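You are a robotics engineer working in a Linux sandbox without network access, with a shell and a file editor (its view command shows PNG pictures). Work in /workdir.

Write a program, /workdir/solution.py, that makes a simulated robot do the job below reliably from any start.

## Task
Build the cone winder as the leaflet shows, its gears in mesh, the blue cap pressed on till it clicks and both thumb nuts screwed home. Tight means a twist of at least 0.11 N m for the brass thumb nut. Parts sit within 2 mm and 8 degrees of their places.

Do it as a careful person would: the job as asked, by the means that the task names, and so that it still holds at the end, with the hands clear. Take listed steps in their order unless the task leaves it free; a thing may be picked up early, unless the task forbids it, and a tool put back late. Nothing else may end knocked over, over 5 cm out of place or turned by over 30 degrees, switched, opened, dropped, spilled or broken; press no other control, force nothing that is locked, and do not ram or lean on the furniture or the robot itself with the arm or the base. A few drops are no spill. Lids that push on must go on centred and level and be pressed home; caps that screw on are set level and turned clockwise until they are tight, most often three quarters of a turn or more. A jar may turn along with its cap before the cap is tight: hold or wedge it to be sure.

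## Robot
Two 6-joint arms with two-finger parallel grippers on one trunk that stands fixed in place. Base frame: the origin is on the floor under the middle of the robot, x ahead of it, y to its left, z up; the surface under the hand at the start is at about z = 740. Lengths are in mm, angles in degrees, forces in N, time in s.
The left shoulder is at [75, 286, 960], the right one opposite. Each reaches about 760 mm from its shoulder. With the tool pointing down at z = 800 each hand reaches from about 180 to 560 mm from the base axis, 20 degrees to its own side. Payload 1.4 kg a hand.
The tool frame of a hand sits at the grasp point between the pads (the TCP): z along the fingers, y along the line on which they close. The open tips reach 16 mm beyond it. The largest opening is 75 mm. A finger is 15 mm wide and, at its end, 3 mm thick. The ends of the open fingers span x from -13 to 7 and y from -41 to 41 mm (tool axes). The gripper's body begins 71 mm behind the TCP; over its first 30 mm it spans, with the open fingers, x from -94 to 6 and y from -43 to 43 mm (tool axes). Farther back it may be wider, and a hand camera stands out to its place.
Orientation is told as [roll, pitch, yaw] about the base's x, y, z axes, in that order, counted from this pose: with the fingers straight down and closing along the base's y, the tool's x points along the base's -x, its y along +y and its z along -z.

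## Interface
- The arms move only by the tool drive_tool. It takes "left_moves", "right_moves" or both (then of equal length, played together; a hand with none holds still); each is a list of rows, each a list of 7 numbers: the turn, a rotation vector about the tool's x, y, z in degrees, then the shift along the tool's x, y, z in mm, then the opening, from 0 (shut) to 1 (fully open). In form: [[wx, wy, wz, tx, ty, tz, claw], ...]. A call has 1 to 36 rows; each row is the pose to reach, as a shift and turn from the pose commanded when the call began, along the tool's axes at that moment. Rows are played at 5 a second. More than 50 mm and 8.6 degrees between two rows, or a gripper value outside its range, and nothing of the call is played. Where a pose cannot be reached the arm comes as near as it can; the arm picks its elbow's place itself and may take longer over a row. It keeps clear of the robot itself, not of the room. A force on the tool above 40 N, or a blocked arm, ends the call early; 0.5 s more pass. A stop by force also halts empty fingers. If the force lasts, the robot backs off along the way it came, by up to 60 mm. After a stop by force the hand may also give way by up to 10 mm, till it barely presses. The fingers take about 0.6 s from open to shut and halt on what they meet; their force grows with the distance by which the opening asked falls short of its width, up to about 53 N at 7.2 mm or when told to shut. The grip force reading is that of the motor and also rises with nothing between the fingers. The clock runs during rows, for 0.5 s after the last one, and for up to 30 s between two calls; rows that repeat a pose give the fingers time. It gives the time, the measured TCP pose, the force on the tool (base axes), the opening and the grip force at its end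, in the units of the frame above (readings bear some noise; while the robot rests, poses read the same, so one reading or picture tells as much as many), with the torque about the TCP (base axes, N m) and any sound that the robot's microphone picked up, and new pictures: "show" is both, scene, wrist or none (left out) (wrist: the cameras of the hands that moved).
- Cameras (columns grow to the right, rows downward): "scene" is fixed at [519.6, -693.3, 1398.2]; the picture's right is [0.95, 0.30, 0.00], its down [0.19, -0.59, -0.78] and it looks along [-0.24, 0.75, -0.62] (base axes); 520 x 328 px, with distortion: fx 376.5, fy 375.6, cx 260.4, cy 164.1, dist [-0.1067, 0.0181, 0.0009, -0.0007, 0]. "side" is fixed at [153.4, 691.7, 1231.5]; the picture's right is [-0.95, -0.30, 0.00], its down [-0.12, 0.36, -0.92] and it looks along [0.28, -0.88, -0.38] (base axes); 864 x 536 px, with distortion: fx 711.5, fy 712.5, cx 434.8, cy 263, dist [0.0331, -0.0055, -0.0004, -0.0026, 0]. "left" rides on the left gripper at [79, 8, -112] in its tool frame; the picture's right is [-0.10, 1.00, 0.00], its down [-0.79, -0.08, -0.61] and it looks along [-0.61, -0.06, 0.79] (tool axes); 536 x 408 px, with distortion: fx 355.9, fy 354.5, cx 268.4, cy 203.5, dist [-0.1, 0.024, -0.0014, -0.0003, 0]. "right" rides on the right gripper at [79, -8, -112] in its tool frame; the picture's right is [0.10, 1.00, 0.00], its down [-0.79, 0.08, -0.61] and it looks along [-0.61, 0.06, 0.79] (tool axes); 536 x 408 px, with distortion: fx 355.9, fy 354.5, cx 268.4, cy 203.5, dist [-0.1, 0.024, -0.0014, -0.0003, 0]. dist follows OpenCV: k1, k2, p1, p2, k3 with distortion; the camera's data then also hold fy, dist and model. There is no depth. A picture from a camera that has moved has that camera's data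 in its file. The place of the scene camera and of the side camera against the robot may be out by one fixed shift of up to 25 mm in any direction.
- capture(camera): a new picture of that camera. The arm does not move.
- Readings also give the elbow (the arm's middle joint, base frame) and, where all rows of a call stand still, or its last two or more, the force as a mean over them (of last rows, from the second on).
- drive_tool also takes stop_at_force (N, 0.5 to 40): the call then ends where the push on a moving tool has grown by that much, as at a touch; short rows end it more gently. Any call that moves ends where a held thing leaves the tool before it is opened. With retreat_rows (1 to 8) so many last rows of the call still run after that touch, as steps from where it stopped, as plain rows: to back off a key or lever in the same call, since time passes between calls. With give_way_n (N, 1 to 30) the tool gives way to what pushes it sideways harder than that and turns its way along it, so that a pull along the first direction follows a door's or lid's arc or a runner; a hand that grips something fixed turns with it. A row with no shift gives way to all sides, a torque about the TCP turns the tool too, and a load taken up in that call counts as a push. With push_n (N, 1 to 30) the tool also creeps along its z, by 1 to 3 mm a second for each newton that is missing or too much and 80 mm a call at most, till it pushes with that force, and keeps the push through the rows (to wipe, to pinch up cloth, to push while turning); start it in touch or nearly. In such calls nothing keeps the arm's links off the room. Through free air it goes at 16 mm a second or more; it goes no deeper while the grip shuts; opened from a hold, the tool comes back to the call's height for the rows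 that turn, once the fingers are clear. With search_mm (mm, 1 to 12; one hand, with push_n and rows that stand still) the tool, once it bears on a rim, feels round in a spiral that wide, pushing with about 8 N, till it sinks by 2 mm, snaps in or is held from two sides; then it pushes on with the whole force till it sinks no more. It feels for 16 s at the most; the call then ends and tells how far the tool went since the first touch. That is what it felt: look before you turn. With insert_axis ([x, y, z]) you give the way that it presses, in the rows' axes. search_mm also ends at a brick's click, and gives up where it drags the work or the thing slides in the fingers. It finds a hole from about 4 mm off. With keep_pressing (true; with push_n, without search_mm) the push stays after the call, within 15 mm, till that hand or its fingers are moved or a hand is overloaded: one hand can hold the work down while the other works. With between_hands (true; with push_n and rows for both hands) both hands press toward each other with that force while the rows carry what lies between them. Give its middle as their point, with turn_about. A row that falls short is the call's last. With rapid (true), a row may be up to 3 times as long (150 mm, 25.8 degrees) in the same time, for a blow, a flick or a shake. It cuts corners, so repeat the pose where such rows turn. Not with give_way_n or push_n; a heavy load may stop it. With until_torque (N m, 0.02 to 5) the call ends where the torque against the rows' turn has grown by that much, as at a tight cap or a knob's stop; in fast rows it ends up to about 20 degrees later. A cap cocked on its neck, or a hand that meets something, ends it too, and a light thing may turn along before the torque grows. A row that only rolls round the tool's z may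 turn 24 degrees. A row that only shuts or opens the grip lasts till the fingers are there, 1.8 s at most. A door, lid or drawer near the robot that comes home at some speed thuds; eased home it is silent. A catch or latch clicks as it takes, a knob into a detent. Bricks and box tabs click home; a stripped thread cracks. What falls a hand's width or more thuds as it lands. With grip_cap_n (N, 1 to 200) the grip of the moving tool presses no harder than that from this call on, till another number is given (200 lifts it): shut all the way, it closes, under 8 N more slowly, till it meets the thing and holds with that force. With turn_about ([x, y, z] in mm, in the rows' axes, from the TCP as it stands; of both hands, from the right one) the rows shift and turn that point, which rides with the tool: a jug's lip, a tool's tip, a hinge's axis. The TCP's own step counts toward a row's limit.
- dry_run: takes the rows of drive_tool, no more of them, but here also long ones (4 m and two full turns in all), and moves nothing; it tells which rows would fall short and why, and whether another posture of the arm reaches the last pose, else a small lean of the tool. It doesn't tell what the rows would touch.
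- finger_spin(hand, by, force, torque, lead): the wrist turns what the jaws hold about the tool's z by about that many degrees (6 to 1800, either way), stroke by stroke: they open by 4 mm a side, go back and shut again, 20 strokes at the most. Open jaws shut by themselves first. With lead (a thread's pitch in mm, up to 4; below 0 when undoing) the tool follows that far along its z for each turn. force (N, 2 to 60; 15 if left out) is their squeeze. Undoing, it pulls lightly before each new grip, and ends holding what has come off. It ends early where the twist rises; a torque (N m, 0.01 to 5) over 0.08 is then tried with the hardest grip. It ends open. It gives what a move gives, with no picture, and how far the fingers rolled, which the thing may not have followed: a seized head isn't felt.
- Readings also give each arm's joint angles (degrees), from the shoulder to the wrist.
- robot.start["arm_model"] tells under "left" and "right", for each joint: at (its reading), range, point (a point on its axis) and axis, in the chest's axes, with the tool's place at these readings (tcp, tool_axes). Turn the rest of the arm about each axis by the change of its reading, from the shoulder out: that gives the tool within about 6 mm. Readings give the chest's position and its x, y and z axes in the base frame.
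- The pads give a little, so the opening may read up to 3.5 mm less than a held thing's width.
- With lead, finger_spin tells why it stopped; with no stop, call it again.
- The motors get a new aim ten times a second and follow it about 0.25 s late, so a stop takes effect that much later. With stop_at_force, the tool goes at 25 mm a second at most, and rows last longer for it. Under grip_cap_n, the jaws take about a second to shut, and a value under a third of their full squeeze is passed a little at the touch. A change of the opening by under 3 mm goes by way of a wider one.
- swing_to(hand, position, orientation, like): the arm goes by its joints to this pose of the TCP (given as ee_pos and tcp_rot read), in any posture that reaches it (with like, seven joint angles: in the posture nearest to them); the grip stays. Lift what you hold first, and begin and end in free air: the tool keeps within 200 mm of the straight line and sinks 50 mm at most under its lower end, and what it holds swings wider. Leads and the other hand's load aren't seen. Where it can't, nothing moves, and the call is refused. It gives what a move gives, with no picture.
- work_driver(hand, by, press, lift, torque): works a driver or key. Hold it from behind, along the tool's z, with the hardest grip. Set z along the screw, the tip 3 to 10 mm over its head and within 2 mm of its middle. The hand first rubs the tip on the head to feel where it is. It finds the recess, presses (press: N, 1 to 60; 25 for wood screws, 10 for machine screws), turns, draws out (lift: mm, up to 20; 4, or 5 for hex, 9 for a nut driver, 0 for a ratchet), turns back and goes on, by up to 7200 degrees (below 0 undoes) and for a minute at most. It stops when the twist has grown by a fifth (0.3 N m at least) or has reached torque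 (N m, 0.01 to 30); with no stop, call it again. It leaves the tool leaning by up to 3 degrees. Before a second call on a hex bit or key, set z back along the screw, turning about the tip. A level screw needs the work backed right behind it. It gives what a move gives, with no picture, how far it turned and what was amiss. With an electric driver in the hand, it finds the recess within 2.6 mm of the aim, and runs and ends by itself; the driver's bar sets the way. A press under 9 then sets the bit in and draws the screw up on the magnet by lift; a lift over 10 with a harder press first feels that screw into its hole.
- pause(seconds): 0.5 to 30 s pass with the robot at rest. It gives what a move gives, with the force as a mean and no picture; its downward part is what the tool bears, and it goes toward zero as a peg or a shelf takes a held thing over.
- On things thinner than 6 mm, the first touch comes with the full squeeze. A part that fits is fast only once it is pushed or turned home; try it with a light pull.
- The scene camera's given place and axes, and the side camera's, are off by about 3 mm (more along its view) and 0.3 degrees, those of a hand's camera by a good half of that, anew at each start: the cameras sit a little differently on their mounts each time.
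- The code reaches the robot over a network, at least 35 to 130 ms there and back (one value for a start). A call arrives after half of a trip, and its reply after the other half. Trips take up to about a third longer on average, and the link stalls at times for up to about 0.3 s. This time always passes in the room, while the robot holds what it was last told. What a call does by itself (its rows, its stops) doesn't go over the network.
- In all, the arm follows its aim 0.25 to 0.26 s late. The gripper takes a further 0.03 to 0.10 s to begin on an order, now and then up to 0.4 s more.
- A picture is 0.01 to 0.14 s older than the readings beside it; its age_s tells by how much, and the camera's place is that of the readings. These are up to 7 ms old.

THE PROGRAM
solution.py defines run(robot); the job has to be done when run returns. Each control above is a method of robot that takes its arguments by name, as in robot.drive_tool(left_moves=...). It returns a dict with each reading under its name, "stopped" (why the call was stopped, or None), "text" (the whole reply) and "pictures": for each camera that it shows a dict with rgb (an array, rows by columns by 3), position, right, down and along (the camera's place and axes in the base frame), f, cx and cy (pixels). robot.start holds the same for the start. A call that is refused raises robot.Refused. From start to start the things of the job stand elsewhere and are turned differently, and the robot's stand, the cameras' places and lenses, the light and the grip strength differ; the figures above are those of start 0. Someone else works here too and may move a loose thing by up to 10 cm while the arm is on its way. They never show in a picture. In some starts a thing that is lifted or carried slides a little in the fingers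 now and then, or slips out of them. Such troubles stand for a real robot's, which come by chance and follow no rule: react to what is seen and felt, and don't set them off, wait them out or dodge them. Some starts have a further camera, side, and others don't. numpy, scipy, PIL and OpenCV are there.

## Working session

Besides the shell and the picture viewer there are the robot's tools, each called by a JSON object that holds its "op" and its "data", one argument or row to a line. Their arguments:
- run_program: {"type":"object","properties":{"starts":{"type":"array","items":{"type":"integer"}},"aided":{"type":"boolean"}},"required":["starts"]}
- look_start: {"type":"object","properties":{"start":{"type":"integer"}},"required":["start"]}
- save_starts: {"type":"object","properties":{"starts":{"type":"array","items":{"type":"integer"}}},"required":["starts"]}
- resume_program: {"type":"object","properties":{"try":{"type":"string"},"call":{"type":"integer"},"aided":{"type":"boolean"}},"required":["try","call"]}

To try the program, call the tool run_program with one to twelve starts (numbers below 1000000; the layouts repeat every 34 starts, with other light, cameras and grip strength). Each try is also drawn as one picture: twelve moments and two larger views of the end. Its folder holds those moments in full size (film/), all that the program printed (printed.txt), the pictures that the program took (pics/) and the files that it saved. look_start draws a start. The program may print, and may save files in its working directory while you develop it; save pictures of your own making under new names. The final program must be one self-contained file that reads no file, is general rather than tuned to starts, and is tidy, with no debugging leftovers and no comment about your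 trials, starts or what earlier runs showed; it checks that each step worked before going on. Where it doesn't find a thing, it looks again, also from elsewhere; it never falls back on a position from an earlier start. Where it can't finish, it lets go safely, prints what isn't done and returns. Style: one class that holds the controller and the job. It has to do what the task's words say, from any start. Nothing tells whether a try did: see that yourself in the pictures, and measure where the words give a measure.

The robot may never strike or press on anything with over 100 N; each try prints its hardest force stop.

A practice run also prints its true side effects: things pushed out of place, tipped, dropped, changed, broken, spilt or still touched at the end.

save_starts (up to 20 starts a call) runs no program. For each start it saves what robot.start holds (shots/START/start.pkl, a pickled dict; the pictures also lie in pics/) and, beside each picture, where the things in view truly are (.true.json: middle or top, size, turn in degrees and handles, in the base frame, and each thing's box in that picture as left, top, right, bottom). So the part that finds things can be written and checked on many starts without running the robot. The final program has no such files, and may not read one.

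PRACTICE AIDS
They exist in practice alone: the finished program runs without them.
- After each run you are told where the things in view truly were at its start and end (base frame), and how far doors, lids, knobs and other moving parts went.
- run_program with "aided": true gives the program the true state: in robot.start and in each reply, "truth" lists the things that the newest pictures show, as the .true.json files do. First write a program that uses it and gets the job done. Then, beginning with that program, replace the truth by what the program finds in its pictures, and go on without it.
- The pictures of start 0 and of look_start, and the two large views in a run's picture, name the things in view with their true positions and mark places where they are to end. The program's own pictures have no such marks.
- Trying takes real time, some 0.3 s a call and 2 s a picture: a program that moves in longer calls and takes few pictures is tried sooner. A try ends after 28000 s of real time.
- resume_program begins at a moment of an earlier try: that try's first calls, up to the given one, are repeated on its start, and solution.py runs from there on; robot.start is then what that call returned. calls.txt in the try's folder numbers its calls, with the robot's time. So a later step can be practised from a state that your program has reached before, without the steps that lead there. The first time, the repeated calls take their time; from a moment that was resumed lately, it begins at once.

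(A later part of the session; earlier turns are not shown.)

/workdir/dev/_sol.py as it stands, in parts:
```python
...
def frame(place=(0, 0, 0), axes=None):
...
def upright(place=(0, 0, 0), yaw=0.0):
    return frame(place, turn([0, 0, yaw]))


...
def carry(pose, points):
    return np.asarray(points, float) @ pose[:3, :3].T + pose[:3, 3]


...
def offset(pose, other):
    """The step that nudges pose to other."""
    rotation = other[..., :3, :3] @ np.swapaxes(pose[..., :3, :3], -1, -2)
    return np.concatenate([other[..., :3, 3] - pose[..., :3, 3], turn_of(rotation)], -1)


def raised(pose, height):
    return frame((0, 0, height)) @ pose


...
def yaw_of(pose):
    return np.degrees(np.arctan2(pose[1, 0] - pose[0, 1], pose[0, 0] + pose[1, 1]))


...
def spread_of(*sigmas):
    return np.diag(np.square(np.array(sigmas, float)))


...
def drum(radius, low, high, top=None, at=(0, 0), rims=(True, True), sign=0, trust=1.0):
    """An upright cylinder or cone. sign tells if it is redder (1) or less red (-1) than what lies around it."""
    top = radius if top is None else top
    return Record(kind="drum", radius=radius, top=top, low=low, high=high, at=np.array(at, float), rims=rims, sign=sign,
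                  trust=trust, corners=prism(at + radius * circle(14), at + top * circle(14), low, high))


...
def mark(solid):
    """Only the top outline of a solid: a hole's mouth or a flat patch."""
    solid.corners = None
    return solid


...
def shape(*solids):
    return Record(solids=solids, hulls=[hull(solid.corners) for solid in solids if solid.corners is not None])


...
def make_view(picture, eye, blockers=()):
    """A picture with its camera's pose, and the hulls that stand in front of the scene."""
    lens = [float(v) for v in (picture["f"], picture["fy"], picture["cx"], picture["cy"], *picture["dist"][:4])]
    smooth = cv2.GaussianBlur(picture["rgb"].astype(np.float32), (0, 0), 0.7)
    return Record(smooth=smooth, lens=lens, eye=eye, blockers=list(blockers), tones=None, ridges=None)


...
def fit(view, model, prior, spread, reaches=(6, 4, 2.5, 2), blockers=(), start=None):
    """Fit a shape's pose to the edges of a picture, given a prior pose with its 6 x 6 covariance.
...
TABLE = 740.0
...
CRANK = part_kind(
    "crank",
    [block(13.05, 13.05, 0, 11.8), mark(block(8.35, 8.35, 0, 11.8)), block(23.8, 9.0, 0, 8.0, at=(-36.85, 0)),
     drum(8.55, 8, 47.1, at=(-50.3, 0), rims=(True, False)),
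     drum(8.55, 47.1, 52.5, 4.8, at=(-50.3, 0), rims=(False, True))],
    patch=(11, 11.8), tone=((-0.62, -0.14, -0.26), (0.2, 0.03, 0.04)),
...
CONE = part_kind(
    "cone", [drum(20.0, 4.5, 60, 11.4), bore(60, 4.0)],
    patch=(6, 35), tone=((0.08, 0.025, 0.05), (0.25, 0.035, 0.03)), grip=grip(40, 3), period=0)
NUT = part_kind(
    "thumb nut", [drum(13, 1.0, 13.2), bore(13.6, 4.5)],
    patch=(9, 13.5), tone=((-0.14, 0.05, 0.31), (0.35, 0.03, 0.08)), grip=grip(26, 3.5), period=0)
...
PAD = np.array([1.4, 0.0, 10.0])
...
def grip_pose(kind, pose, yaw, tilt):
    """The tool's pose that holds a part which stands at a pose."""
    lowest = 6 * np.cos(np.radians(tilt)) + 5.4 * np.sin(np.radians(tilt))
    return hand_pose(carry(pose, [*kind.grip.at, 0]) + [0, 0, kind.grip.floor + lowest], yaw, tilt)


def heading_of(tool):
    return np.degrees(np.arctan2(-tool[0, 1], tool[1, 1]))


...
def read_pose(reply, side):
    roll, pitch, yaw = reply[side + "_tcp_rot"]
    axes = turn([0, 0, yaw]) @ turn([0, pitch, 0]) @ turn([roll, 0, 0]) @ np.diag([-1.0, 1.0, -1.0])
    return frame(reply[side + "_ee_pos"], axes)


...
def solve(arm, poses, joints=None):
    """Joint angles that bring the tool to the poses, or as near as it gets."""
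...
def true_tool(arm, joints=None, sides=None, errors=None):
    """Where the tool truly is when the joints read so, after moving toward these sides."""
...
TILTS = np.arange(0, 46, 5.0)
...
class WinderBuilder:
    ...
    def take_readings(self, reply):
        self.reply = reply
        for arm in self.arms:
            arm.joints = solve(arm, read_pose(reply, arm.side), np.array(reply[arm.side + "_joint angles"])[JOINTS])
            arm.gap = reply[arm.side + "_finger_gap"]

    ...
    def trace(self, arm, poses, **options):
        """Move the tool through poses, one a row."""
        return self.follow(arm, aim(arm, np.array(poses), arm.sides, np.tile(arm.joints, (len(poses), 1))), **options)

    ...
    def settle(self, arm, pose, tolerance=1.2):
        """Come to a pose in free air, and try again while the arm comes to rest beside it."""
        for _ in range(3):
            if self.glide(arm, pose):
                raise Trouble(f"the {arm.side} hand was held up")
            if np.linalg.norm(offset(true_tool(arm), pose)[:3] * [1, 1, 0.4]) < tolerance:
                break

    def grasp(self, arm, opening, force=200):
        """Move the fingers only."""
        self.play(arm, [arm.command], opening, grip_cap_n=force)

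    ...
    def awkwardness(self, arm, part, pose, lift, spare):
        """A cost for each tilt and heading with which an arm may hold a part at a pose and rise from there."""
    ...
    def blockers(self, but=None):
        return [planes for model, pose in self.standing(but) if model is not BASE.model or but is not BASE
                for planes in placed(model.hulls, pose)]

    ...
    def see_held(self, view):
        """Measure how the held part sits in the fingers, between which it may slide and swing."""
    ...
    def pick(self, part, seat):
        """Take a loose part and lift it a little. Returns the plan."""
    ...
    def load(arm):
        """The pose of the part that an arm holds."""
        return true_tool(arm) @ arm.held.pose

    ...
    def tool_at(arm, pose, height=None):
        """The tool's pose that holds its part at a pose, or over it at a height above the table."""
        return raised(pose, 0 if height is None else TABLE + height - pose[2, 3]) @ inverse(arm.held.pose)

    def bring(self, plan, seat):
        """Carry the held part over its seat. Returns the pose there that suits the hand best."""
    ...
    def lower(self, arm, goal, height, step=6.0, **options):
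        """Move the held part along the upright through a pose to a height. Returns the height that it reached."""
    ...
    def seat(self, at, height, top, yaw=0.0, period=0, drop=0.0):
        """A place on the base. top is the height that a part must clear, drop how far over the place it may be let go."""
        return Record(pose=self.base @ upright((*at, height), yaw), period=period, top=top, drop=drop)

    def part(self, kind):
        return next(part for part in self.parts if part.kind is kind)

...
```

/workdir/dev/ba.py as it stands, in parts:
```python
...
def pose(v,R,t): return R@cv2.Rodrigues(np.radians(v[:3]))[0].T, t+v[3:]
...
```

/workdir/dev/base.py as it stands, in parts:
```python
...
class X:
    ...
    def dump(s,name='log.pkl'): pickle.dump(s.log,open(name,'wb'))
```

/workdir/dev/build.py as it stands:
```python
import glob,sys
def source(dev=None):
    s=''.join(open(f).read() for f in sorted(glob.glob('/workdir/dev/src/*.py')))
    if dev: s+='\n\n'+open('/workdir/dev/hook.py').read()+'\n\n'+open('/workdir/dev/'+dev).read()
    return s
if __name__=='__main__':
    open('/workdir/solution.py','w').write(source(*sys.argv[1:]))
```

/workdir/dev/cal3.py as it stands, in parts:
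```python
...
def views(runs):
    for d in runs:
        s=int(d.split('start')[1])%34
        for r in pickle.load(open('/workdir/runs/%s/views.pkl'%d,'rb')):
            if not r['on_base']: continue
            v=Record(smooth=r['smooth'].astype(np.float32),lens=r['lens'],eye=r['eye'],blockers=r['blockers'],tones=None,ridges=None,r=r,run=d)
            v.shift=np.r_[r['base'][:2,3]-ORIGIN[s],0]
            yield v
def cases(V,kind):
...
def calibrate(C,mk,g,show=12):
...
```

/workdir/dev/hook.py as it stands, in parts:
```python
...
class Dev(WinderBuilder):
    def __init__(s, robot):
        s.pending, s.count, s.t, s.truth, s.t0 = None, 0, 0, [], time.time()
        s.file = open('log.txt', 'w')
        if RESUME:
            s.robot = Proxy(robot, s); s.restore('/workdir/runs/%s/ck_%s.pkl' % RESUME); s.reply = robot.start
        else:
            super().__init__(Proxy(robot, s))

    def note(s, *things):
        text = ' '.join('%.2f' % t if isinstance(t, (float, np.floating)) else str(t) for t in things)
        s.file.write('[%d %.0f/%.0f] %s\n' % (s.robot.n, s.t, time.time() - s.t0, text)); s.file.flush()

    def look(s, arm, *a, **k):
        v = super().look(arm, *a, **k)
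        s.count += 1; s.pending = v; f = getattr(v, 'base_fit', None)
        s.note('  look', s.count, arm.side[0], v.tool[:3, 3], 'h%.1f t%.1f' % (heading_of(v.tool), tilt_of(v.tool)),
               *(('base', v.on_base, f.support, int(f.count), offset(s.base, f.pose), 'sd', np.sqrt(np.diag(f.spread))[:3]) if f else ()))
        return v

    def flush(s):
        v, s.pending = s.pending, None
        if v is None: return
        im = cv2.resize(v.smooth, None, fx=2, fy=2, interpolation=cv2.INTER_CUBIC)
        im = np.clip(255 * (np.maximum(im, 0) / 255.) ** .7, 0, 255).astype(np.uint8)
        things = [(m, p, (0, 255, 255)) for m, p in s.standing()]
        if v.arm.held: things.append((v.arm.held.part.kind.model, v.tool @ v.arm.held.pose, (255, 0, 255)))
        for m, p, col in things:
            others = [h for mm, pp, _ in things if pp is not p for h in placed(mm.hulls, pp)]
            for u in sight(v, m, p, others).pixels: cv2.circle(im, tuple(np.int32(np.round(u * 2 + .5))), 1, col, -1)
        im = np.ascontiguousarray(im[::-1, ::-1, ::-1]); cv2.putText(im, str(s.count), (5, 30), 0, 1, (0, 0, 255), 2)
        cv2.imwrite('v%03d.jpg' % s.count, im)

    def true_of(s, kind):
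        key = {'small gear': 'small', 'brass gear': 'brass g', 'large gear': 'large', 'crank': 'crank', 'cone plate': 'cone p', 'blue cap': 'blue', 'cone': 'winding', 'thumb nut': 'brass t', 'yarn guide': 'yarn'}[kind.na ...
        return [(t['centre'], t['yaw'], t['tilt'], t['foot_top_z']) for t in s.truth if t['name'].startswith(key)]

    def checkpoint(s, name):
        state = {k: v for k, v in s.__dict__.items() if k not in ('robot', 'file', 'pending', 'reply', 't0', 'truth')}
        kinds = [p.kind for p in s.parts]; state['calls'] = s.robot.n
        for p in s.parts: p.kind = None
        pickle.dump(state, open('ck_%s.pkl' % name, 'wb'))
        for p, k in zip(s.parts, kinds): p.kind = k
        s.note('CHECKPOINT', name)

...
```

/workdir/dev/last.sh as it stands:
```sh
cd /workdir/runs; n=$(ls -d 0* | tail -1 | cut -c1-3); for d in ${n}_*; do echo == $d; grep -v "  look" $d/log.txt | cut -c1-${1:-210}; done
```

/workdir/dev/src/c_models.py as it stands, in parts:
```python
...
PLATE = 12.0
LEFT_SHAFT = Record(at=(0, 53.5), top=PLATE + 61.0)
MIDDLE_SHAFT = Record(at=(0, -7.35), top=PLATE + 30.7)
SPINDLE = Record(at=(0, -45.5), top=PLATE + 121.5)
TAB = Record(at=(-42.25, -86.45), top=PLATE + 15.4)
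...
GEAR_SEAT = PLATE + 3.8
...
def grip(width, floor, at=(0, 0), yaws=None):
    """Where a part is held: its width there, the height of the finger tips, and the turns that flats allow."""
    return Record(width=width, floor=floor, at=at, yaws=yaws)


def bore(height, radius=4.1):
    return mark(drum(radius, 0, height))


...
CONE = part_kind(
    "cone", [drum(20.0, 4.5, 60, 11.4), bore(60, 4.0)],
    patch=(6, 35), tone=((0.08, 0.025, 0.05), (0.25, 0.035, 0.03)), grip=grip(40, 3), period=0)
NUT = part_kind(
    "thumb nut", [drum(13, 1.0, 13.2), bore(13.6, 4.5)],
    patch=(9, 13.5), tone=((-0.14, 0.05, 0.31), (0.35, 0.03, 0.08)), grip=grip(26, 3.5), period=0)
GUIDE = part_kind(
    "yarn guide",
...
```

View /workdir/view/b.png

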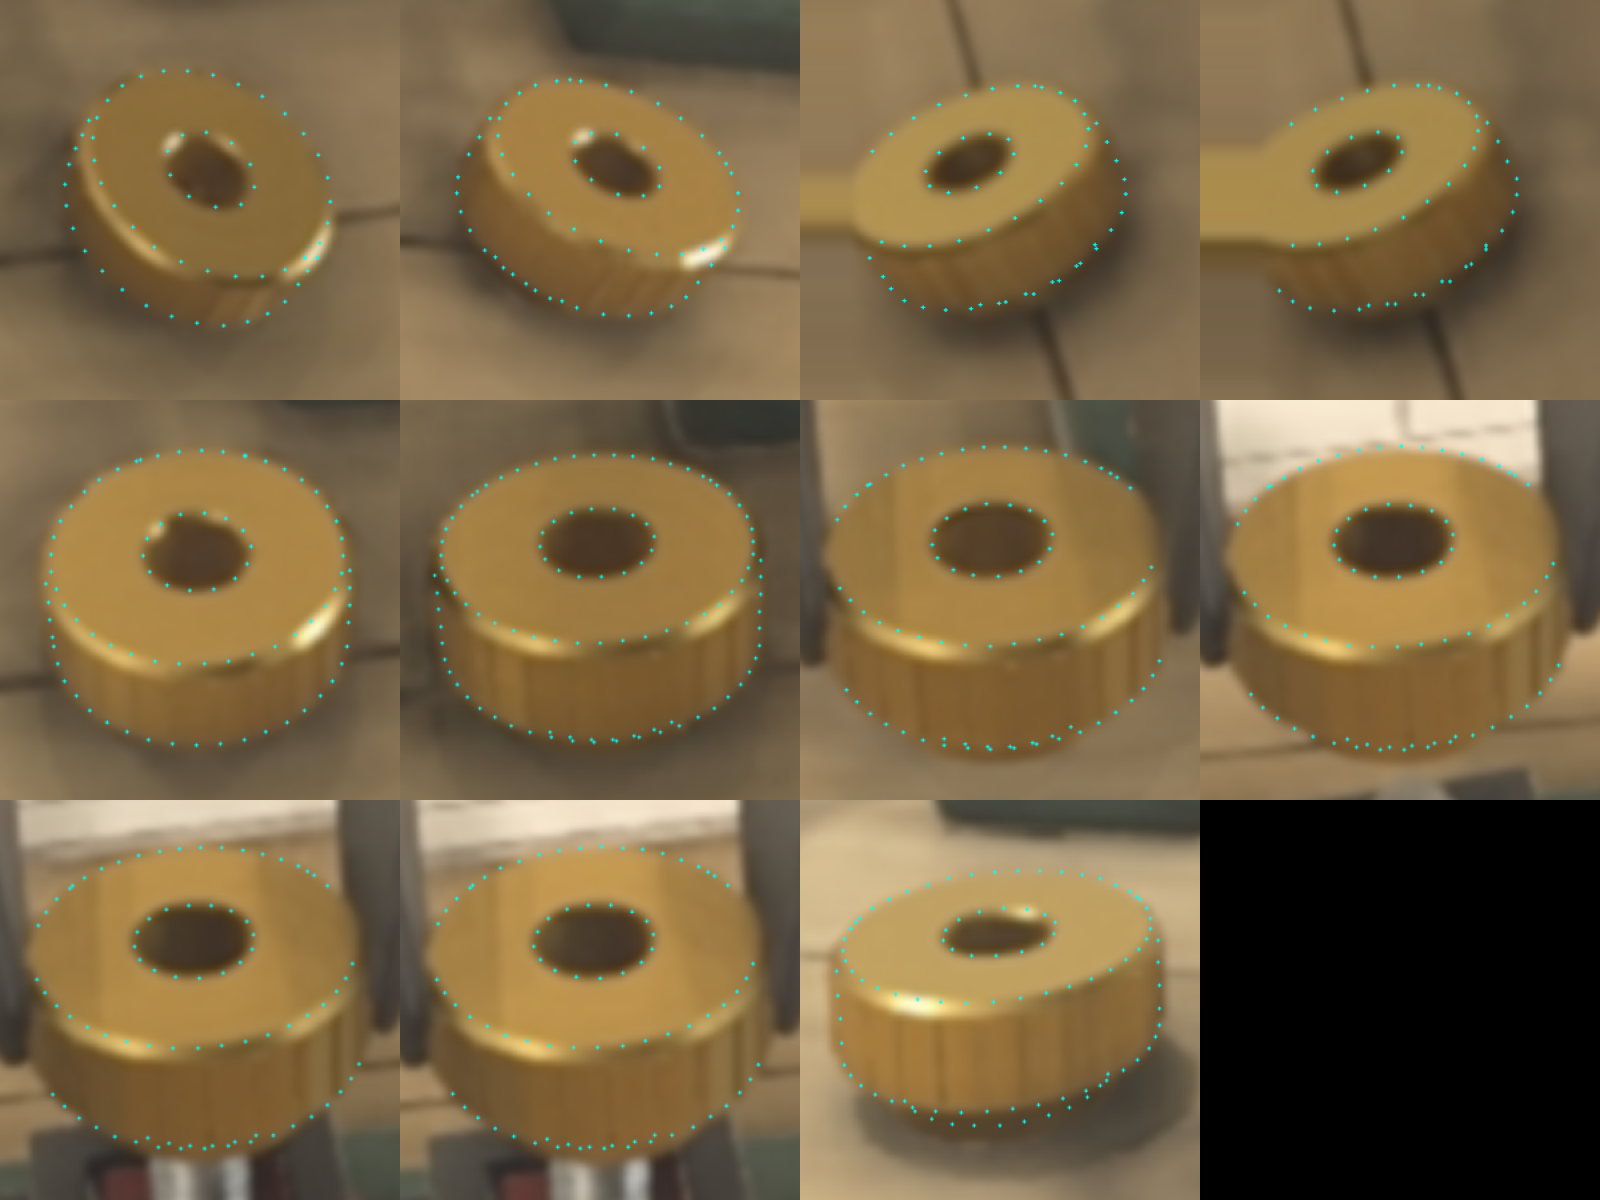

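View /workdir/view/a.png

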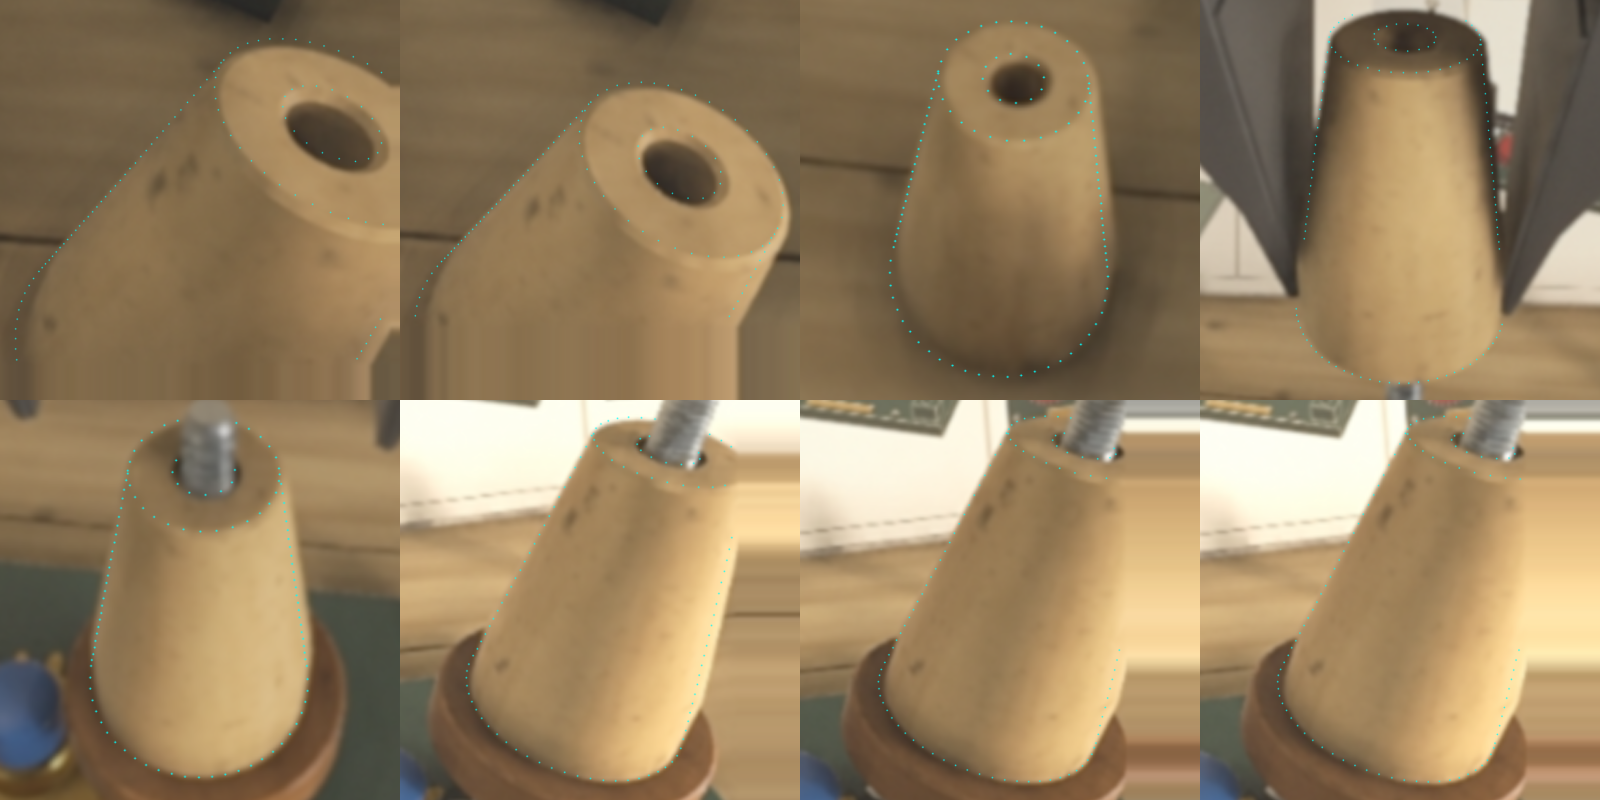

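```bash
cd /workdir/dev; cat > t1.py <<'EOF'
from cal3 import *
V=list(views(['011_start0','012_start0','013_start0','011_start10']))
C=[c for c in cases(V,NUT) if not (c[0].run=='012_start0' and c[0].r['n']>42)]
calibrate(C,lambda g:shape(drum(g['c'],0,g['z'],rims=(1,0)),drum(g['r'],g['z'],g['h'],rims=(1,0)),drum(g['r'],g['h'],g['h']+.8,g['r']-.8,rims=(0,1)),mark(drum(g['b'],0,g['h']+.8))),dict(c=10.3,z=4.,r=13.2,h=13.2,b=4.5))
import shutil; shutil.copy('/workdir/view/a.png','/workdir/view/b.png')
C=cases(V,CONE)
calibrate(C,lambda g:shape(drum(g['r'],g['z'],g['k'],rims=(1,0)),drum(g['r'],g['k'],g['H'],g['top'],rims=(0,1)),mark(drum(g['b'],0,g['d']))),dict(r=20.,z=0.3,k=8.,top=12.,b=4.5,H=59.5,d=59.5))
EOF
python t1.py; python -c "
import cv2,numpy as np
a=cv2.imread('/workdir/view/a.png'); b=cv2.imread('/workdir/view/b.png')[400:]; cv2.imwrite('/workdir/view/a.png',cv2.resize(np.vstack([a,b]),None,fx=.75,fy=.75,interpolation=cv2.INTER_AREA))"
```

```text
{'c': 10.64, 'z': 4.1, 'r': 13.52, 'h': 12.65, 'b': 4.68}
   012_start0 23 l d246 [-0.08  0.8  -0.28] free [ 0.71  0.18 -1.85  0.01  0.   -0.  ] 0.56
   012_start0 32 l d247 [-0.14  0.84 -0.45] free [ 0.39  0.58 -1.02 -0.   -0.01  0.  ] 0.57
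   012_start0 41 r d255 [-0.13 -0.03 -0.07] free [-0.25  0.68 -0.59  0.03 -0.    0.  ] 0.62
   012_start0 42 r d252 [-0.1  -0.06 -0.09] free [-0.23  0.51 -0.5   0.03 -0.01  0.  ] 0.66
   013_start0 56 l d179 [-0.38  1.09 -0.26] free [-0.21  1.12 -0.46  0.   -0.05  0.  ] 0.69
   013_start0 57 l d154 [-0.38  1.76 -0.29] free [-0.4   1.81 -0.28  0.04 -0.03  0.  ] 0.76
   013_start0 58 l d155 [-0.42  1.43 -0.21] free [-0.8   1.51  0.08 -0.07  0.07 -0.  ] 0.73
   013_start0 59 l d155 [-0.59  1.08 -0.38] free [-1.21  1.16 -0.01 -0.3   1.62 -0.03] 0.72
   013_start0 60 l d156 [0.66 0.75 0.49] free [-0.21  0.94  1.37 -0.53  1.04 -0.02] 0.67
   013_start0 61 l d157 [0.32 0.75 0.4 ] free [-1.12  0.95  1.57 -0.2   1.3  -0.03] 0.67
   011_start10 17 r d179 [0.31 0.9  0.51] free [ 0.5   1.04  0.38 -0.05  0.17 -0.  ] 0.60
{'r': 20.26, 'z': 0.32, 'k': 11.52, 'top': 12.11, 'b': 4.81, 'H': 59.19, 'd': 59.09}
   011_start0 8 r d140 [-0.41 -0.61 -0.  ] free [-0.65 -1.54 -0.23 -0.27  0.06  0.  ] 0.38
   011_start0 9 r d155 [-0.29 -0.54 -0.17] free [ 0.75 -2.37 -2.41 -0.16  0.18  0.01] 0.39
   013_start0 51 r d222 [-0.14 -1.27 -0.02] free [ 0.6  -1.44 -1.96  0.26 -0.08 -0.01] 0.49
   013_start0 54 r d157 [ 0.71 -0.13 -0.05] free [ 0.76 -0.1   0.03  0.44 -0.58 -0.  ] 0.55
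   013_start0 55 r d213 [-0.21 -0.28  0.02] free [-0.84 -0.54  1.5  -0.26 -0.03  0.02] 0.62
   013_start0 59 l d203 [-0.47 -0.01 -0.07] free [-0.83  0.28  0.27 -0.09 -0.03 -0.  ] 0.64
   013_start0 60 l d194 [-0.27 -0.54  0.26] free [-0.31 -0.59  0.26 -0.35  0.33  0.  ] 0.71
   013_start0 61 l d194 [-0.36 -0.65  0.38] free [-0.5  -0.56  0.54 -0.31  0.3   0.01] 0.67
```

View /workdir/view/a.png

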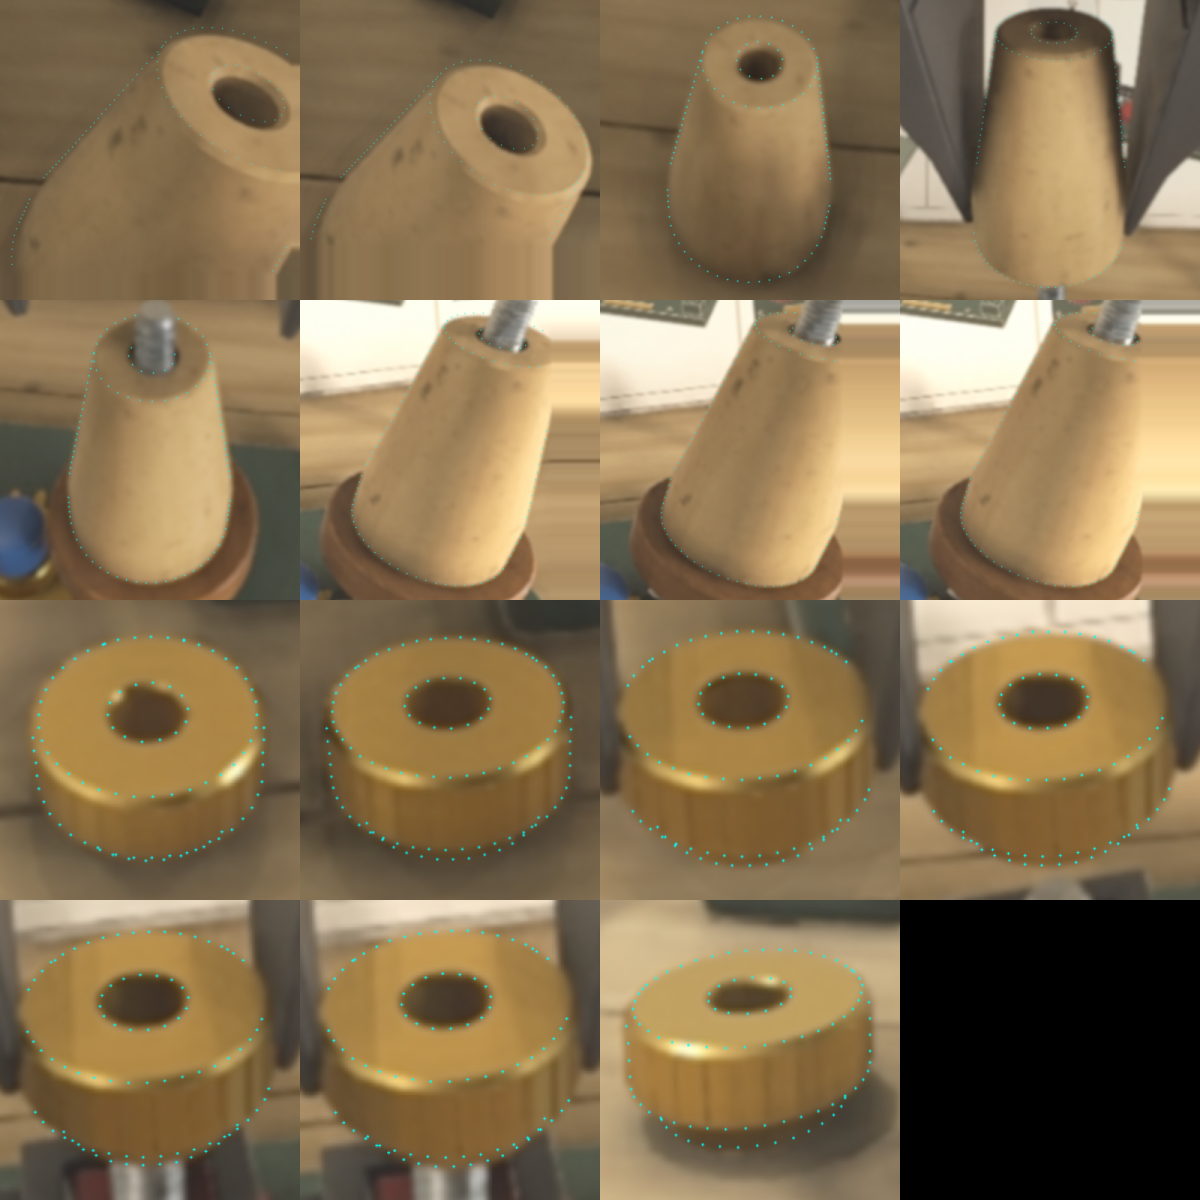

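```bash
cd /workdir/dev; df -h /workdir | tail -1; ls ../runs/013_start0/pics | head; du -sh ../runs; python - <<'EOF'
import re
p='src/c_models.py'; s=open(p).read()
s=s.replace('''"cone", [drum(20.0, 4.5, 60, 11.4), bore(60, 4.0)],''','''"cone", [drum(20.15, 0, 11.7, rims=(True, False)), drum(20.15, 11.7, 59.3, 12.1, rims=(False, True)), bore(59.3, 4.7)],''')
s=s.replace('''"thumb nut", [drum(13, 1.0, 13.2), bore(13.6, 4.5)],''','''"thumb nut",
    [drum(10.5, 0, 4, rims=(True, False), trust=0.6), drum(13.4, 4, 12.8, rims=(True, False)),
     drum(13.4, 12.8, 13.6, 12.6, rims=(False, True)), bore(13.6, 4.65)],''')
s=s.replace("grip=grip(26, 3.5)","grip=grip(26, 3)")
s=s.replace("top=PLATE + 61.0","top=PLATE + 62.0").replace("top=PLATE + 30.7","top=PLATE + 31.5").replace("top=PLATE + 121.5","top=PLATE + 122.5")
open(p,'w').write(s)
p='hook.py'; s=open(p).read()
s=s.replace("""        im = cv2.resize(v.smooth""","""        s.views.append(dict(n=s.count, call=v.call, lens=v.lens, eye=v.eye, tool=v.tool, gap=v.gap, side=v.arm.side, on_base=v.on_base, base=s.base, truth=s.truth, blockers=v.blockers,
            parts=[(p.kind.name, p.pose) for p in s.parts], held=(v.arm.held.part.kind.name, v.tool @ v.arm.held.pose) if v.arm.held else None))
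        im = cv2.resize(v.smooth""")
s=s.replace("s.count += 1; s.pending = v;","s.count += 1; s.pending = v; v.call = len(s.robot.log) - 1;")
s=s.replace("        s.file = open('log.txt', 'w')","        s.file = open('log.txt', 'w'); s.views = []")
s=s.replace("'t0', 'truth')}","'t0', 'truth', 'views')}")
s+="    pickle.dump(w.views, open('views.pkl', 'wb'))\n"
open(p,'w').write(s)
p='cal3.py'; s=open(p).read()
s=s.replace("""        for r in pickle.load(open('/workdir/runs/%s/views.pkl'%d,'rb')):
            if not r['on_base']: continue
""","""        L=pickle.load(open('/workdir/runs/%s/log.pkl'%d,'rb'))[1]
        for r in pickle.load(open('/workdir/runs/%s/views.pkl'%d,'rb')):
            if not r['on_base']: continue
            if 'call' in r: r['smooth']=make_view(L[r['call']][2]['pictures'][r['side']],None).smooth
""")
open(p,'w').write(s)
EOF
cat > x8.py <<'EOF'
RESUME = ('013_start0', 'overnut')
def experiment(w):
    arm = w.arms[1]; seat = w.seat(LEFT_SHAFT.at, GEAR_SEAT + 45.8, LEFT_SHAFT.top)
    for k in range(3): w.see_held(w.look(arm))
    goal = seat.pose @ upright(yaw=yaw_of(w.load(arm)))
    def state(tag):
        w.note(tag, offset(goal, w.load(arm)), 'F', w.reply['left_force'], 'M', w.reply['left_moment'], 'lag', solve(arm, arm.command, arm.joints) - arm.joints, arm.gap, w.true_of(NUT)[:1])
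    w.settle(arm, w.tool_at(arm, goal, seat.top + 4), 1); w.look(arm); state('over')
    w.lower(arm, goal, seat.top - 6, 3); w.look(arm, True); state('down')
    w.lower(arm, goal, seat.top - 12, 3); w.look(arm, True); state('down')
    w.checkpoint('onnut')
    for a in (-15, -30, -45, -60):
        g = goal @ upright(yaw=a)
        w.trace(arm, [w.tool_at(arm, g @ upright(yaw=7.5), seat.top - 12), w.tool_at(arm, g, seat.top - 12)], touching=True); w.look(arm, True); state('turn %d' % a)
    w.checkpoint('turned')
    w.grasp(arm, 36); w.look(arm, True); state('open')
    w.lower(arm, g, seat.top + 15); w.look(arm, True); state('up')
EOF
python build.py x8.py
```

```text
/dev/vda        252G  2.1G   80G   3% /
172_right.json
172_right.png
181_right.json
181_right.png
182_right.json
182_right.png
184_right.json
184_right.png
189_right.json
189_right.png
418M	../runs
```

{"op": "resume_program", "data": {
  "try": "013_start0",
  "call": 223,
  "aided": true
}}

```text
start 0: the program ran to its end; ended at 367 s after 23 calls; force stops 0; side effects: none; picture: runs/014_start0/film.png
truly, at the start (base frame, mm): large gear wheel middle [471.0, 161.0, 763.0], turned -103.0 degrees; brass gear wheel middle [479.0, -189.0, 749.0], turned -75.0 degrees; small gear wheel middle [411.0, -185.0, 762.0], turned -79.0 degrees; crank handle middle [365.0, 159.0, 766.0], turned -115.0 degrees; cone plate middle [288.0, -140.0, 746.0], turned -59.0 degrees; winding cone middle [353.0, -243.0, 770.0], turned -81.0 degrees; yarn guide middle [451.0, -284.0, 787.0], turned -124.0 degrees; brass thumb nut middle [374.0, 85.0, 747.0], turned -90.0 degrees; brass thumb nut middle [275.0, 32.0, 747.0], turned -57.0 degrees; blue cap middle [246.0, 96.0, 747.0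], turned -71.0 degrees; black peg middle [380.0, 265.0, 761.0], turned -90.0 degrees; black peg middle [420.0, 265.0, 761.0], turned -90.0 degrees; black peg middle [380.0, 305.0, 761.0], turned -90.0 degrees; black peg middle [460.0, 265.0, 761.0], turned -90.0 degrees; black peg middle [420.0, 305.0, 761.0], turned -90.0 degrees; black peg middle [380.0, 345.0, 761.0], turned -90.0 degrees
truly, at the end (base frame, mm): large gear wheel middle [465.0, 26.0, 779.0], turned -90.0 degrees; brass gear wheel middle [465.0, -35.0, 765.0], turned -14.0 degrees; small gear wheel middle [465.0, -73.0, 778.0], turned -79.0 degrees; crank handle middle [465.0, 52.0, 815.0], turned -90.0 degrees; cone plate middle [465.0, -73.0, 796.0], turned -169.0 degrees; winding cone middle [465.0, -72.0, 832.0], turned -81.0 degrees; yarn guide middle [451.0, -284.0, 787.0], turned -124.0 degrees; brass thumb nut middle [389.0, 42.0, 747.0], turned -176.0 degrees; brass thumb nut middle [275.0, 32.0, 747.0], turned -57.0 degrees; blue cap middle [465.0, -35.0, 782.0], turned -102.0 degrees; black peg middle [420.0, 265.0, 761.0], turned -90.0 degrees; black peg middle [460.0, 265.0, 761.0], turned -90.0 degrees; black peg middle [500.0, 265.0, 761.0], turned -90.0 degrees; black peg middle [500.0, 305.0, 761.0], turned -90.0 degrees; red peg middle [540.0, 305.0, 761.0], turned -90.0 degrees; leaflet middle [705.0, -81.0, 873.0], turned -86.0 degrees
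```

```bash
cd /workdir/dev; ./last.sh 260
```

```text
== 014_start0
[224 351/1] held 25.90 0.15 11.91 [ 0.1  0.4 -0.1 -0.  -0.2 -0.3] [423.9  57.5 816.9   0.4  -0.5  -0.1] [([389.0, 42.0, 747.0], -176.0, 180, [740.0, 755.0]), ([275.0, 32.0, 747.0], -57.0, 0, [740.0, 755.0])]
[225 351/2] held 25.90 0.15 11.50 [ 0.1  0.4 -0.1 -0.  -0.2 -0.3] [423.9  57.5 816.9   0.4  -0.5  -0.1] [([389.0, 42.0, 747.0], -176.0, 180, [740.0, 755.0]), ([275.0, 32.0, 747.0], -57.0, 0, [740.0, 755.0])]
[226 351/3] held 25.90 0.12 9.55 [-0.1  0.2 -0.3 -0.   0.  -0.1] [423.8  57.3 816.8   0.4  -0.2   0. ] [([389.0, 42.0, 747.0], -176.0, 180, [740.0, 755.0]), ([275.0, 32.0, 747.0], -57.0, 0, [740.0, 755.0])]
[230 356/9] over [-35.9  24.5   7.9   0.2  -0.1   0.3] F [-3.5, 2.0, -0.3] M [0.03, -0.01, 0.02] lag [ -0.9  10.8 -20.2  10.5  -1.3  -1.2] 0.00 [([389.0, 42.0, 747.0], -176.0, 180, [740.0, 755.0])]
[231 357/10]   lowered to 68.00 [-33.7  23.1  -5.8   0.1  -0.1  -0. ] [-3.0, 2.7, 1.3] 0.00
[232 357/11] down [-33.9  22.8  -0.4   0.1  -0.   -0. ] F [-3.0, 2.7, 1.3] M [0.0, -0.04, -0.02] lag [ -1.   10.7 -19.2  10.1  -1.2  -1.1] 0.00 [([389.0, 42.0, 747.0], -176.0, 180, [740.0, 755.0])]
[233 358/12]   lowered to 62.00 [-33.9  23.4  -6.1   0.3   0.2   0.1] [-0.5, 0.6, 1.2] 0.00
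[234 358/13] down [-33.7  23.5  -5.8   0.3   0.1   0. ] F [-0.5, 0.6, 1.2] M [0.01, -0.01, 0.0] lag [ -0.9  10.4 -18.9   9.8  -1.3  -1.1] 0.00 [([389.0, 42.0, 747.0], -176.0, 180, [740.0, 755.0])]
[234 358/13] CHECKPOINT onnut
[236 360/16] turn -15 [-36.1  26.2 -14.1   0.7   0.4 -15.2] F [3.1, -3.4, -0.3] M [0.05, 0.03, 0.05] lag [ -0.9   8.7 -18.7  10.2  -1.4  -0.8] 0.00 [([389.0, 42.0, 747.0], -176.0, 180, [740.0, 755.0])]
[238 361/18] turn -30 [-34.3  24.8 -13.2   0.5   0.4 -30.1] F [0.6, -1.4, -1.1] M [0.06, 0.03, 0.07] lag [ -0.8   9.1 -18.4   9.9  -1.4  -0.8] 0.00 [([389.0, 42.0, 747.0], -176.0, 180, [740.0, 755.0])]
[240 362/20] turn -45 [-35.1  25.  -12.1   0.3   0.6 -44.7] F [0.8, -0.8, -0.4] M [0.04, 0.03, 0.05] lag [ -0.8   9.7 -19.2  10.5  -1.3  -1.2] 0.00 [([389.0, 42.0, 747.0], -176.0, 180, [740.0, 755.0])]
[242 363/23] turn -60 [-34.5  24.5 -10.3   0.    0.1 -60. ] F [-2.7, 1.9, -0.7] M [0.01, -0.04, 0.08] lag [ -0.7  10.4 -19.9  11.1  -1.   -0.9] 0.00 [([389.0, 42.0, 747.0], -176.0, 180, [740.0, 755.0])]
[242 363/23] CHECKPOINT turned
[244 365/25] open [-33.8  24.4  -8.6   0.1   0.3 -59.9] F [-1.8, 1.4, 1.0] M [-0.01, 0.02, 0.01] lag [ -0.6  10.2 -19.2  10.3  -1.1  -0.9] 35.80 [([389.0, 42.0, 747.0], -176.0, 180, [740.0, 755.0])]
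[245 367/28]   lowered to 89.00 [-36.2  26.2 -13.4   0.6   0.8  -0. ] [-0.3, 0.2, -1.8] 35.80
[246 367/29] up [-36.   26.   14.1   0.1   0.9 -60. ] F [-0.3, 0.2, -1.8] M [0.0, -0.05, 0.02] lag [ -0.5   9.4 -20.3  10.5  -1.   -0.8] 35.80 [([389.0, 42.0, 747.0], -176.0, 180, [740.0, 755.0])]
```

```bash
cd /workdir/runs; wc -l 014_start0/calls.txt 013_start0/calls.txt; sed -n 215,226p 014_start0/calls.txt | cut -c1-220; echo; sed -n 215,226p 013_start0/calls.txt | cut -c1-220; python - <<'EOF'
import pickle
s,L=pickle.load(open('014_start0/log.pkl','rb'))
print(s.get('text','')[:900]); print(s.keys())
EOF
```

```text
  246 014_start0/calls.txt
  228 013_start0/calls.txt
  474 total
215 343.1 s drive_tool
216 344.1 s drive_tool
217 345.1 s drive_tool
218 345.2 s capture
219 346.3 s drive_tool
220 347.7 s drive_tool
221 347.8 s capture
222 350.1 s drive_tool
223 350.2 s capture
224 350.3 s capture
225 350.5 s capture
226 350.7 s capture

215 344.1 s drive_tool
216 345.1 s drive_tool
217 346.1 s drive_tool
218 346.2 s capture
219 347.2 s drive_tool
220 348.7 s drive_tool
221 348.8 s capture
222 351.3 s drive_tool
223 351.4 s capture
224 352.7 s drive_tool
225 354.5 s drive_tool
226 354.6 s capture
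taken
dict_keys(['stopped', 'text', 'time', 'left_ee_pos', 'left_tcp_rot', 'left_force', 'left_moment', 'left_finger_gap', 'left_grip_force', 'left_joint angles', 'left_elbow', 'right_ee_pos', 'right_tcp_rot', 'right_force', 'right_moment', 'right_finger_gap', 'right_grip_force', 'right_joint angles', 'right_elbow', 'chest position', 'chest axes', 'taken', 'truth', 'pictures', 'arm_model'])
```

View /workdir/runs/014_start0/v060.jpg

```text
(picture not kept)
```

```bash
cd /workdir/dev; cat > x8.py <<'EOF'
RESUME = ('013_start0', 'overnut')
def experiment(w):
    arm = w.arms[1]; seat = w.seat(LEFT_SHAFT.at, GEAR_SEAT + 45.8, LEFT_SHAFT.top)
    w.take_readings(w.reply); arm.command = read_pose(w.reply, 'left'); arm.held = None; arm.sag = np.zeros(6)
    w.parts[8].pose = upright((382, 51, TABLE)); part = w.parts[9]
    plan = w.pick(part, seat); arm = plan.arm; goal = w.bring(plan, seat); w.checkpoint('overnut')
    def state(tag):
        w.note(tag, offset(goal, w.load(arm)), 'F', w.reply[arm.side + '_force'], 'M', w.reply[arm.side + '_moment'], 'lag', solve(arm, arm.command, arm.joints) - arm.joints, arm.gap, [t for t in w.true_of(NUT) if t[0][2] > 760])
    w.settle(arm, w.tool_at(arm, goal, seat.top + 4), 1); w.look(arm); state('over')
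    w.lower(arm, goal, seat.top - 6, 3); w.look(arm, True); state('down')
    w.lower(arm, goal, seat.top - 12, 3); w.look(arm, True); state('down')
    w.checkpoint('onnut')
    for a in (-15, -30, -45, -60):
        g = goal @ upright(yaw=a)
        w.trace(arm, [w.tool_at(arm, g @ upright(yaw=7.5), seat.top - 12), w.tool_at(arm, g, seat.top - 12)], touching=True); w.look(arm, True); state('turn %d' % a)
    w.checkpoint('turned')
EOF
python build.py x8.py
```

```text
(no output)
```

{"op": "resume_program", "data": {
  "try": "013_start0",
  "call": 223,
  "aided": true
}}

```text
start 0: the program ran to its end; ended at 380 s after 29 calls; force stops 0; side effects: winder nut1 is still touched; picture: runs/015_start0/film.png
truly, at the start (base frame, mm): large gear wheel middle [471.0, 161.0, 763.0], turned -103.0 degrees; brass gear wheel middle [479.0, -189.0, 749.0], turned -75.0 degrees; small gear wheel middle [411.0, -185.0, 762.0], turned -79.0 degrees; crank handle middle [365.0, 159.0, 766.0], turned -115.0 degrees; cone plate middle [288.0, -140.0, 746.0], turned -59.0 degrees; winding cone middle [353.0, -243.0, 770.0], turned -81.0 degrees; yarn guide middle [451.0, -284.0, 787.0], turned -124.0 degrees; brass thumb nut middle [374.0, 85.0, 747.0], turned -90.0 degrees; brass thumb nut middle [275.0, 32.0, 747.0], turned -57.0 degrees; blue cap middle [246.0, 96.0, 747.0], turned -71.0 degrees; black peg middle [380.0, 265.0, 761.0], turned -90.0 degrees; black peg middle [420.0, 265.0, 761.0], turned -90.0 degrees; black peg middle [380.0, 305.0, 761.0], turned -90.0 degrees; black peg middle [460.0, 265.0, 761.0], turned -90.0 degrees; black peg middle [420.0, 305.0, 761.0], turned -90.0 degrees; black peg middle [380.0, 345.0, 761.0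], turned -90.0 degrees
truly, at the end (base frame, mm): large gear wheel middle [465.0, 26.0, 779.0], turned -90.0 degrees; brass gear wheel middle [465.0, -35.0, 765.0], turned -14.0 degrees; small gear wheel middle [465.0, -73.0, 778.0], turned -79.0 degrees; crank handle middle [465.0, 52.0, 815.0], turned -90.0 degrees; cone plate middle [465.0, -73.0, 796.0], turned -169.0 degrees; winding cone middle [465.0, -72.0, 832.0], turned -81.0 degrees; yarn guide middle [451.0, -284.0, 787.0], turned -124.0 degrees; brass thumb nut middle [389.0, 42.0, 747.0], turned -176.0 degrees; brass thumb nut middle [465.0, 26.0, 818.0], turned -50.0 degrees; blue cap middle [465.0, -35.0, 782.0], turned -102.0 degrees; black peg middle [460.0, 265.0, 761.0], turned -90.0 degrees; black peg middle [500.0, 265.0, 761.0], turned -90.0 degrees; black peg middle [420.0, 265.0, 761.0], turned -90.0 degrees; leaflet middle [705.0, -81.0, 873.0], turned -86.0 degrees; black peg middle [380.0, 265.0, 761.0], turned -90.0 degrees; black peg middle [500.0, 305.0, 761.0], turned -90.0 degrees
```

```bash
cd /workdir/dev; ./last.sh 260
```

```text
== 015_start0
[223 351/2] plan thumb nut left 15.00 -66.00 0.00 5.38
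[225 355/7] located 0.52 [-1.6  1.2 -0.1 -0.  -0.  -0. ] [([389.0, 42.0, 747.0], -176.0, 180, [740.0, 755.0]), ([275.0, 32.0, 747.0], -57.0, 0, [740.0, 755.0])]
[231 362/13] at grip 0.62 [-0.3  0.1  1.8  0.  -0.   0.1]
[234 364/17] held 25.30 0.67 48.04 [-0.1 -0.1  0.2 -0.6 -0.2  0. ] [265.7  42.2 759.7  -0.1   0.3   0. ] [([389.0, 42.0, 747.0], -176.0, 180, [740.0, 755.0]), ([274.0, 33.0, 767.0], -57.0, 1, [759.0, 774.0])]
[236 369/23] held 25.30 0.70 50.61 [-0.  -0.   0.  -0.1 -0.1 -0. ] [455.8  34.3 830.1  -0.4  -0.1  65.8] [([389.0, 42.0, 747.0], -176.0, 180, [740.0, 755.0]), ([462.0, 25.0, 837.0], 9.0, 1, [829.0, 845.0])]
[236 369/23] CHECKPOINT overnut
[240 372/28] over [ 1.2  0.2 16.9 -0.3 -0.1  0.3] F [0.2, -0.5, 0.7] M [0.02, 0.01, -0.01] lag [ 0.2  1.9 -1.4  0.7  0.5 -0.1] 25.30 [([467.0, 26.0, 825.0], 9.0, 1, [818.0, 833.0])]
[241 374/31]   lowered to 68.00 [-0.8 -0.2  2.4 -0.   0.1  0.1] [1.8, -0.8, 4.3] 25.30
[242 374/32] down [-1.  -0.1  9.  -0.1  0.1  0.1] F [1.8, -0.8, 4.3] M [-0.02, 0.03, 0.0] lag [ 0.2  2.2 -0.2 -0.3  0.5 -0.3] 25.30 [([465.0, 26.0, 818.0], 9.0, 0, [810.0, 825.0])]
[243 375/33]   lowered to 62.00 [-0.7 -0.1  8.1 -0.1 -0.   0.1] [1.9, -1.5, 7.4] 25.30
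[244 375/35] down [-0.9 -0.   8.8 -0.1  0.   0.1] F [1.9, -1.5, 7.4] M [0.03, 0.1, 0.04] lag [ 0.2  2.6  0.2 -1.1  0.5 -0.5] 25.30 [([465.0, 26.0, 818.0], 9.0, 0, [810.0, 825.0])]
[244 375/35] CHECKPOINT onnut
[246 377/37] turn -15 [ -1.   -0.2   8.2   0.   -0.  -14.9] F [-0.5, 0.6, 4.9] M [-0.02, 0.08, 0.08] lag [ 0.1  1.9  0.3 -1.1 -0.1 -0.6] 25.30 [([465.0, 26.0, 818.0], -6.0, 0, [810.0, 825.0])]
[248 378/40] turn -30 [ -1.1  -0.4   8.6  -0.1   0.1 -30. ] F [2.3, -2.7, 6.1] M [0.05, -0.02, 0.06] lag [ 0.1  2.2  0.5 -1.3 -0.1 -0.6] 25.30 [([465.0, 26.0, 818.0], -21.0, 0, [810.0, 825.0])]
[250 379/42] turn -45 [ -1.4  -0.    8.7  -0.1   0.1 -44.7] F [-1.4, 0.8, 5.3] M [0.17, -0.12, 0.08] lag [ 0.   2.6 -0.  -0.7 -0.1 -0.8] 25.30 [([465.0, 26.0, 818.0], -35.0, 0, [810.0, 825.0])]
[252 380/45] turn -60 [ -1.3   0.4   8.7  -0.3  -0.1 -59.5] F [-3.3, 1.9, 3.9] M [0.1, 0.05, 0.08] lag [ 0.1  2.9 -1.4  0.1 -0.  -0.9] 25.30 [([465.0, 26.0, 818.0], -50.0, 0, [810.0, 825.0])]
[252 380/45] CHECKPOINT turned
```

```bash
cd /workdir/dev; cat > x9.py <<'EOF'
RESUME = ('015_start0', 'turned')
def experiment(w):
    arm = w.arms[1]; part = w.parts[9]; seat = w.seat(LEFT_SHAFT.at, GEAR_SEAT + 46.2, LEFT_SHAFT.top)
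    NUT.grip.floor = 4.5
    def state(tag):
        t = true_tool(arm)
        w.note(tag, offset(seat.pose, frame(carry(t, PAD)))[:3], 'h%.1f' % heading_of(t), 'F', w.reply[arm.side + '_force'], 'M', w.reply[arm.side + '_moment'], 'lag', solve(arm, arm.command, arm.joints) - arm.joints, arm.gap, w.reply[arm.side + '_grip_force'], [t for t in w.true_of(NUT) if t[0][2] > 760], w.true_of(CRANK))
    w.lower(arm, w.load(arm), 70.5); w.grasp(arm, 35); arm.held = None; part.pose = raised(seat.pose, 8.4)
    cost = np.maximum(w.awkwardness(arm, part, seat.pose, 10, 10), w.awkwardness(arm, part, part.pose, 10, 10))
    for t, c in zip(TILTS, cost): w.note(t, ' '.join('%3d' % min(v, 99) for v in c[::2]))
    tilt, lo, hi = 20, -54, 42
    def swing(a, b, z0, z1, opening=None, **o):
        n = int(abs(a - b) / 7.5) + 1
        return w.trace(arm, [grip_pose(NUT, raised(part.pose, z), h, tilt) for h, z in zip(np.linspace(a, b, n + 1)[1:], np.linspace(z0, z1, n + 1)[1:])], opening=opening, **o)
    for k in range(26):
        swing(heading_of(true_tool(arm)), hi, 0, 0)
        v = w.look(arm); f = fit(v, NUT.model, part.pose, spread_of(.5, .5, 1.5, .3, .3, 1), (4, 3, 2), w.blockers(part))
        part.pose = raised(seat.pose, f.pose[2, 3] - seat.pose[2, 3])
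        w.note('NUT', k, f.support, offset(seat.pose, f.pose)[:3]); state('  open')
        if f.pose[2, 3] - seat.pose[2, 3] < 1.2: w.checkpoint('near%d' % k)
        w.grasp(arm, 0, 15); state('  shut')
        stop = swing(hi, lo, 0, -1, touching=True, until_torque=0.15); state('  turned')
        w.grasp(arm, 35)
        if stop: break
    w.look(arm); state('end'); w.checkpoint('tight')
EOF
python build.py x9.py
```

```text
(no output)
```

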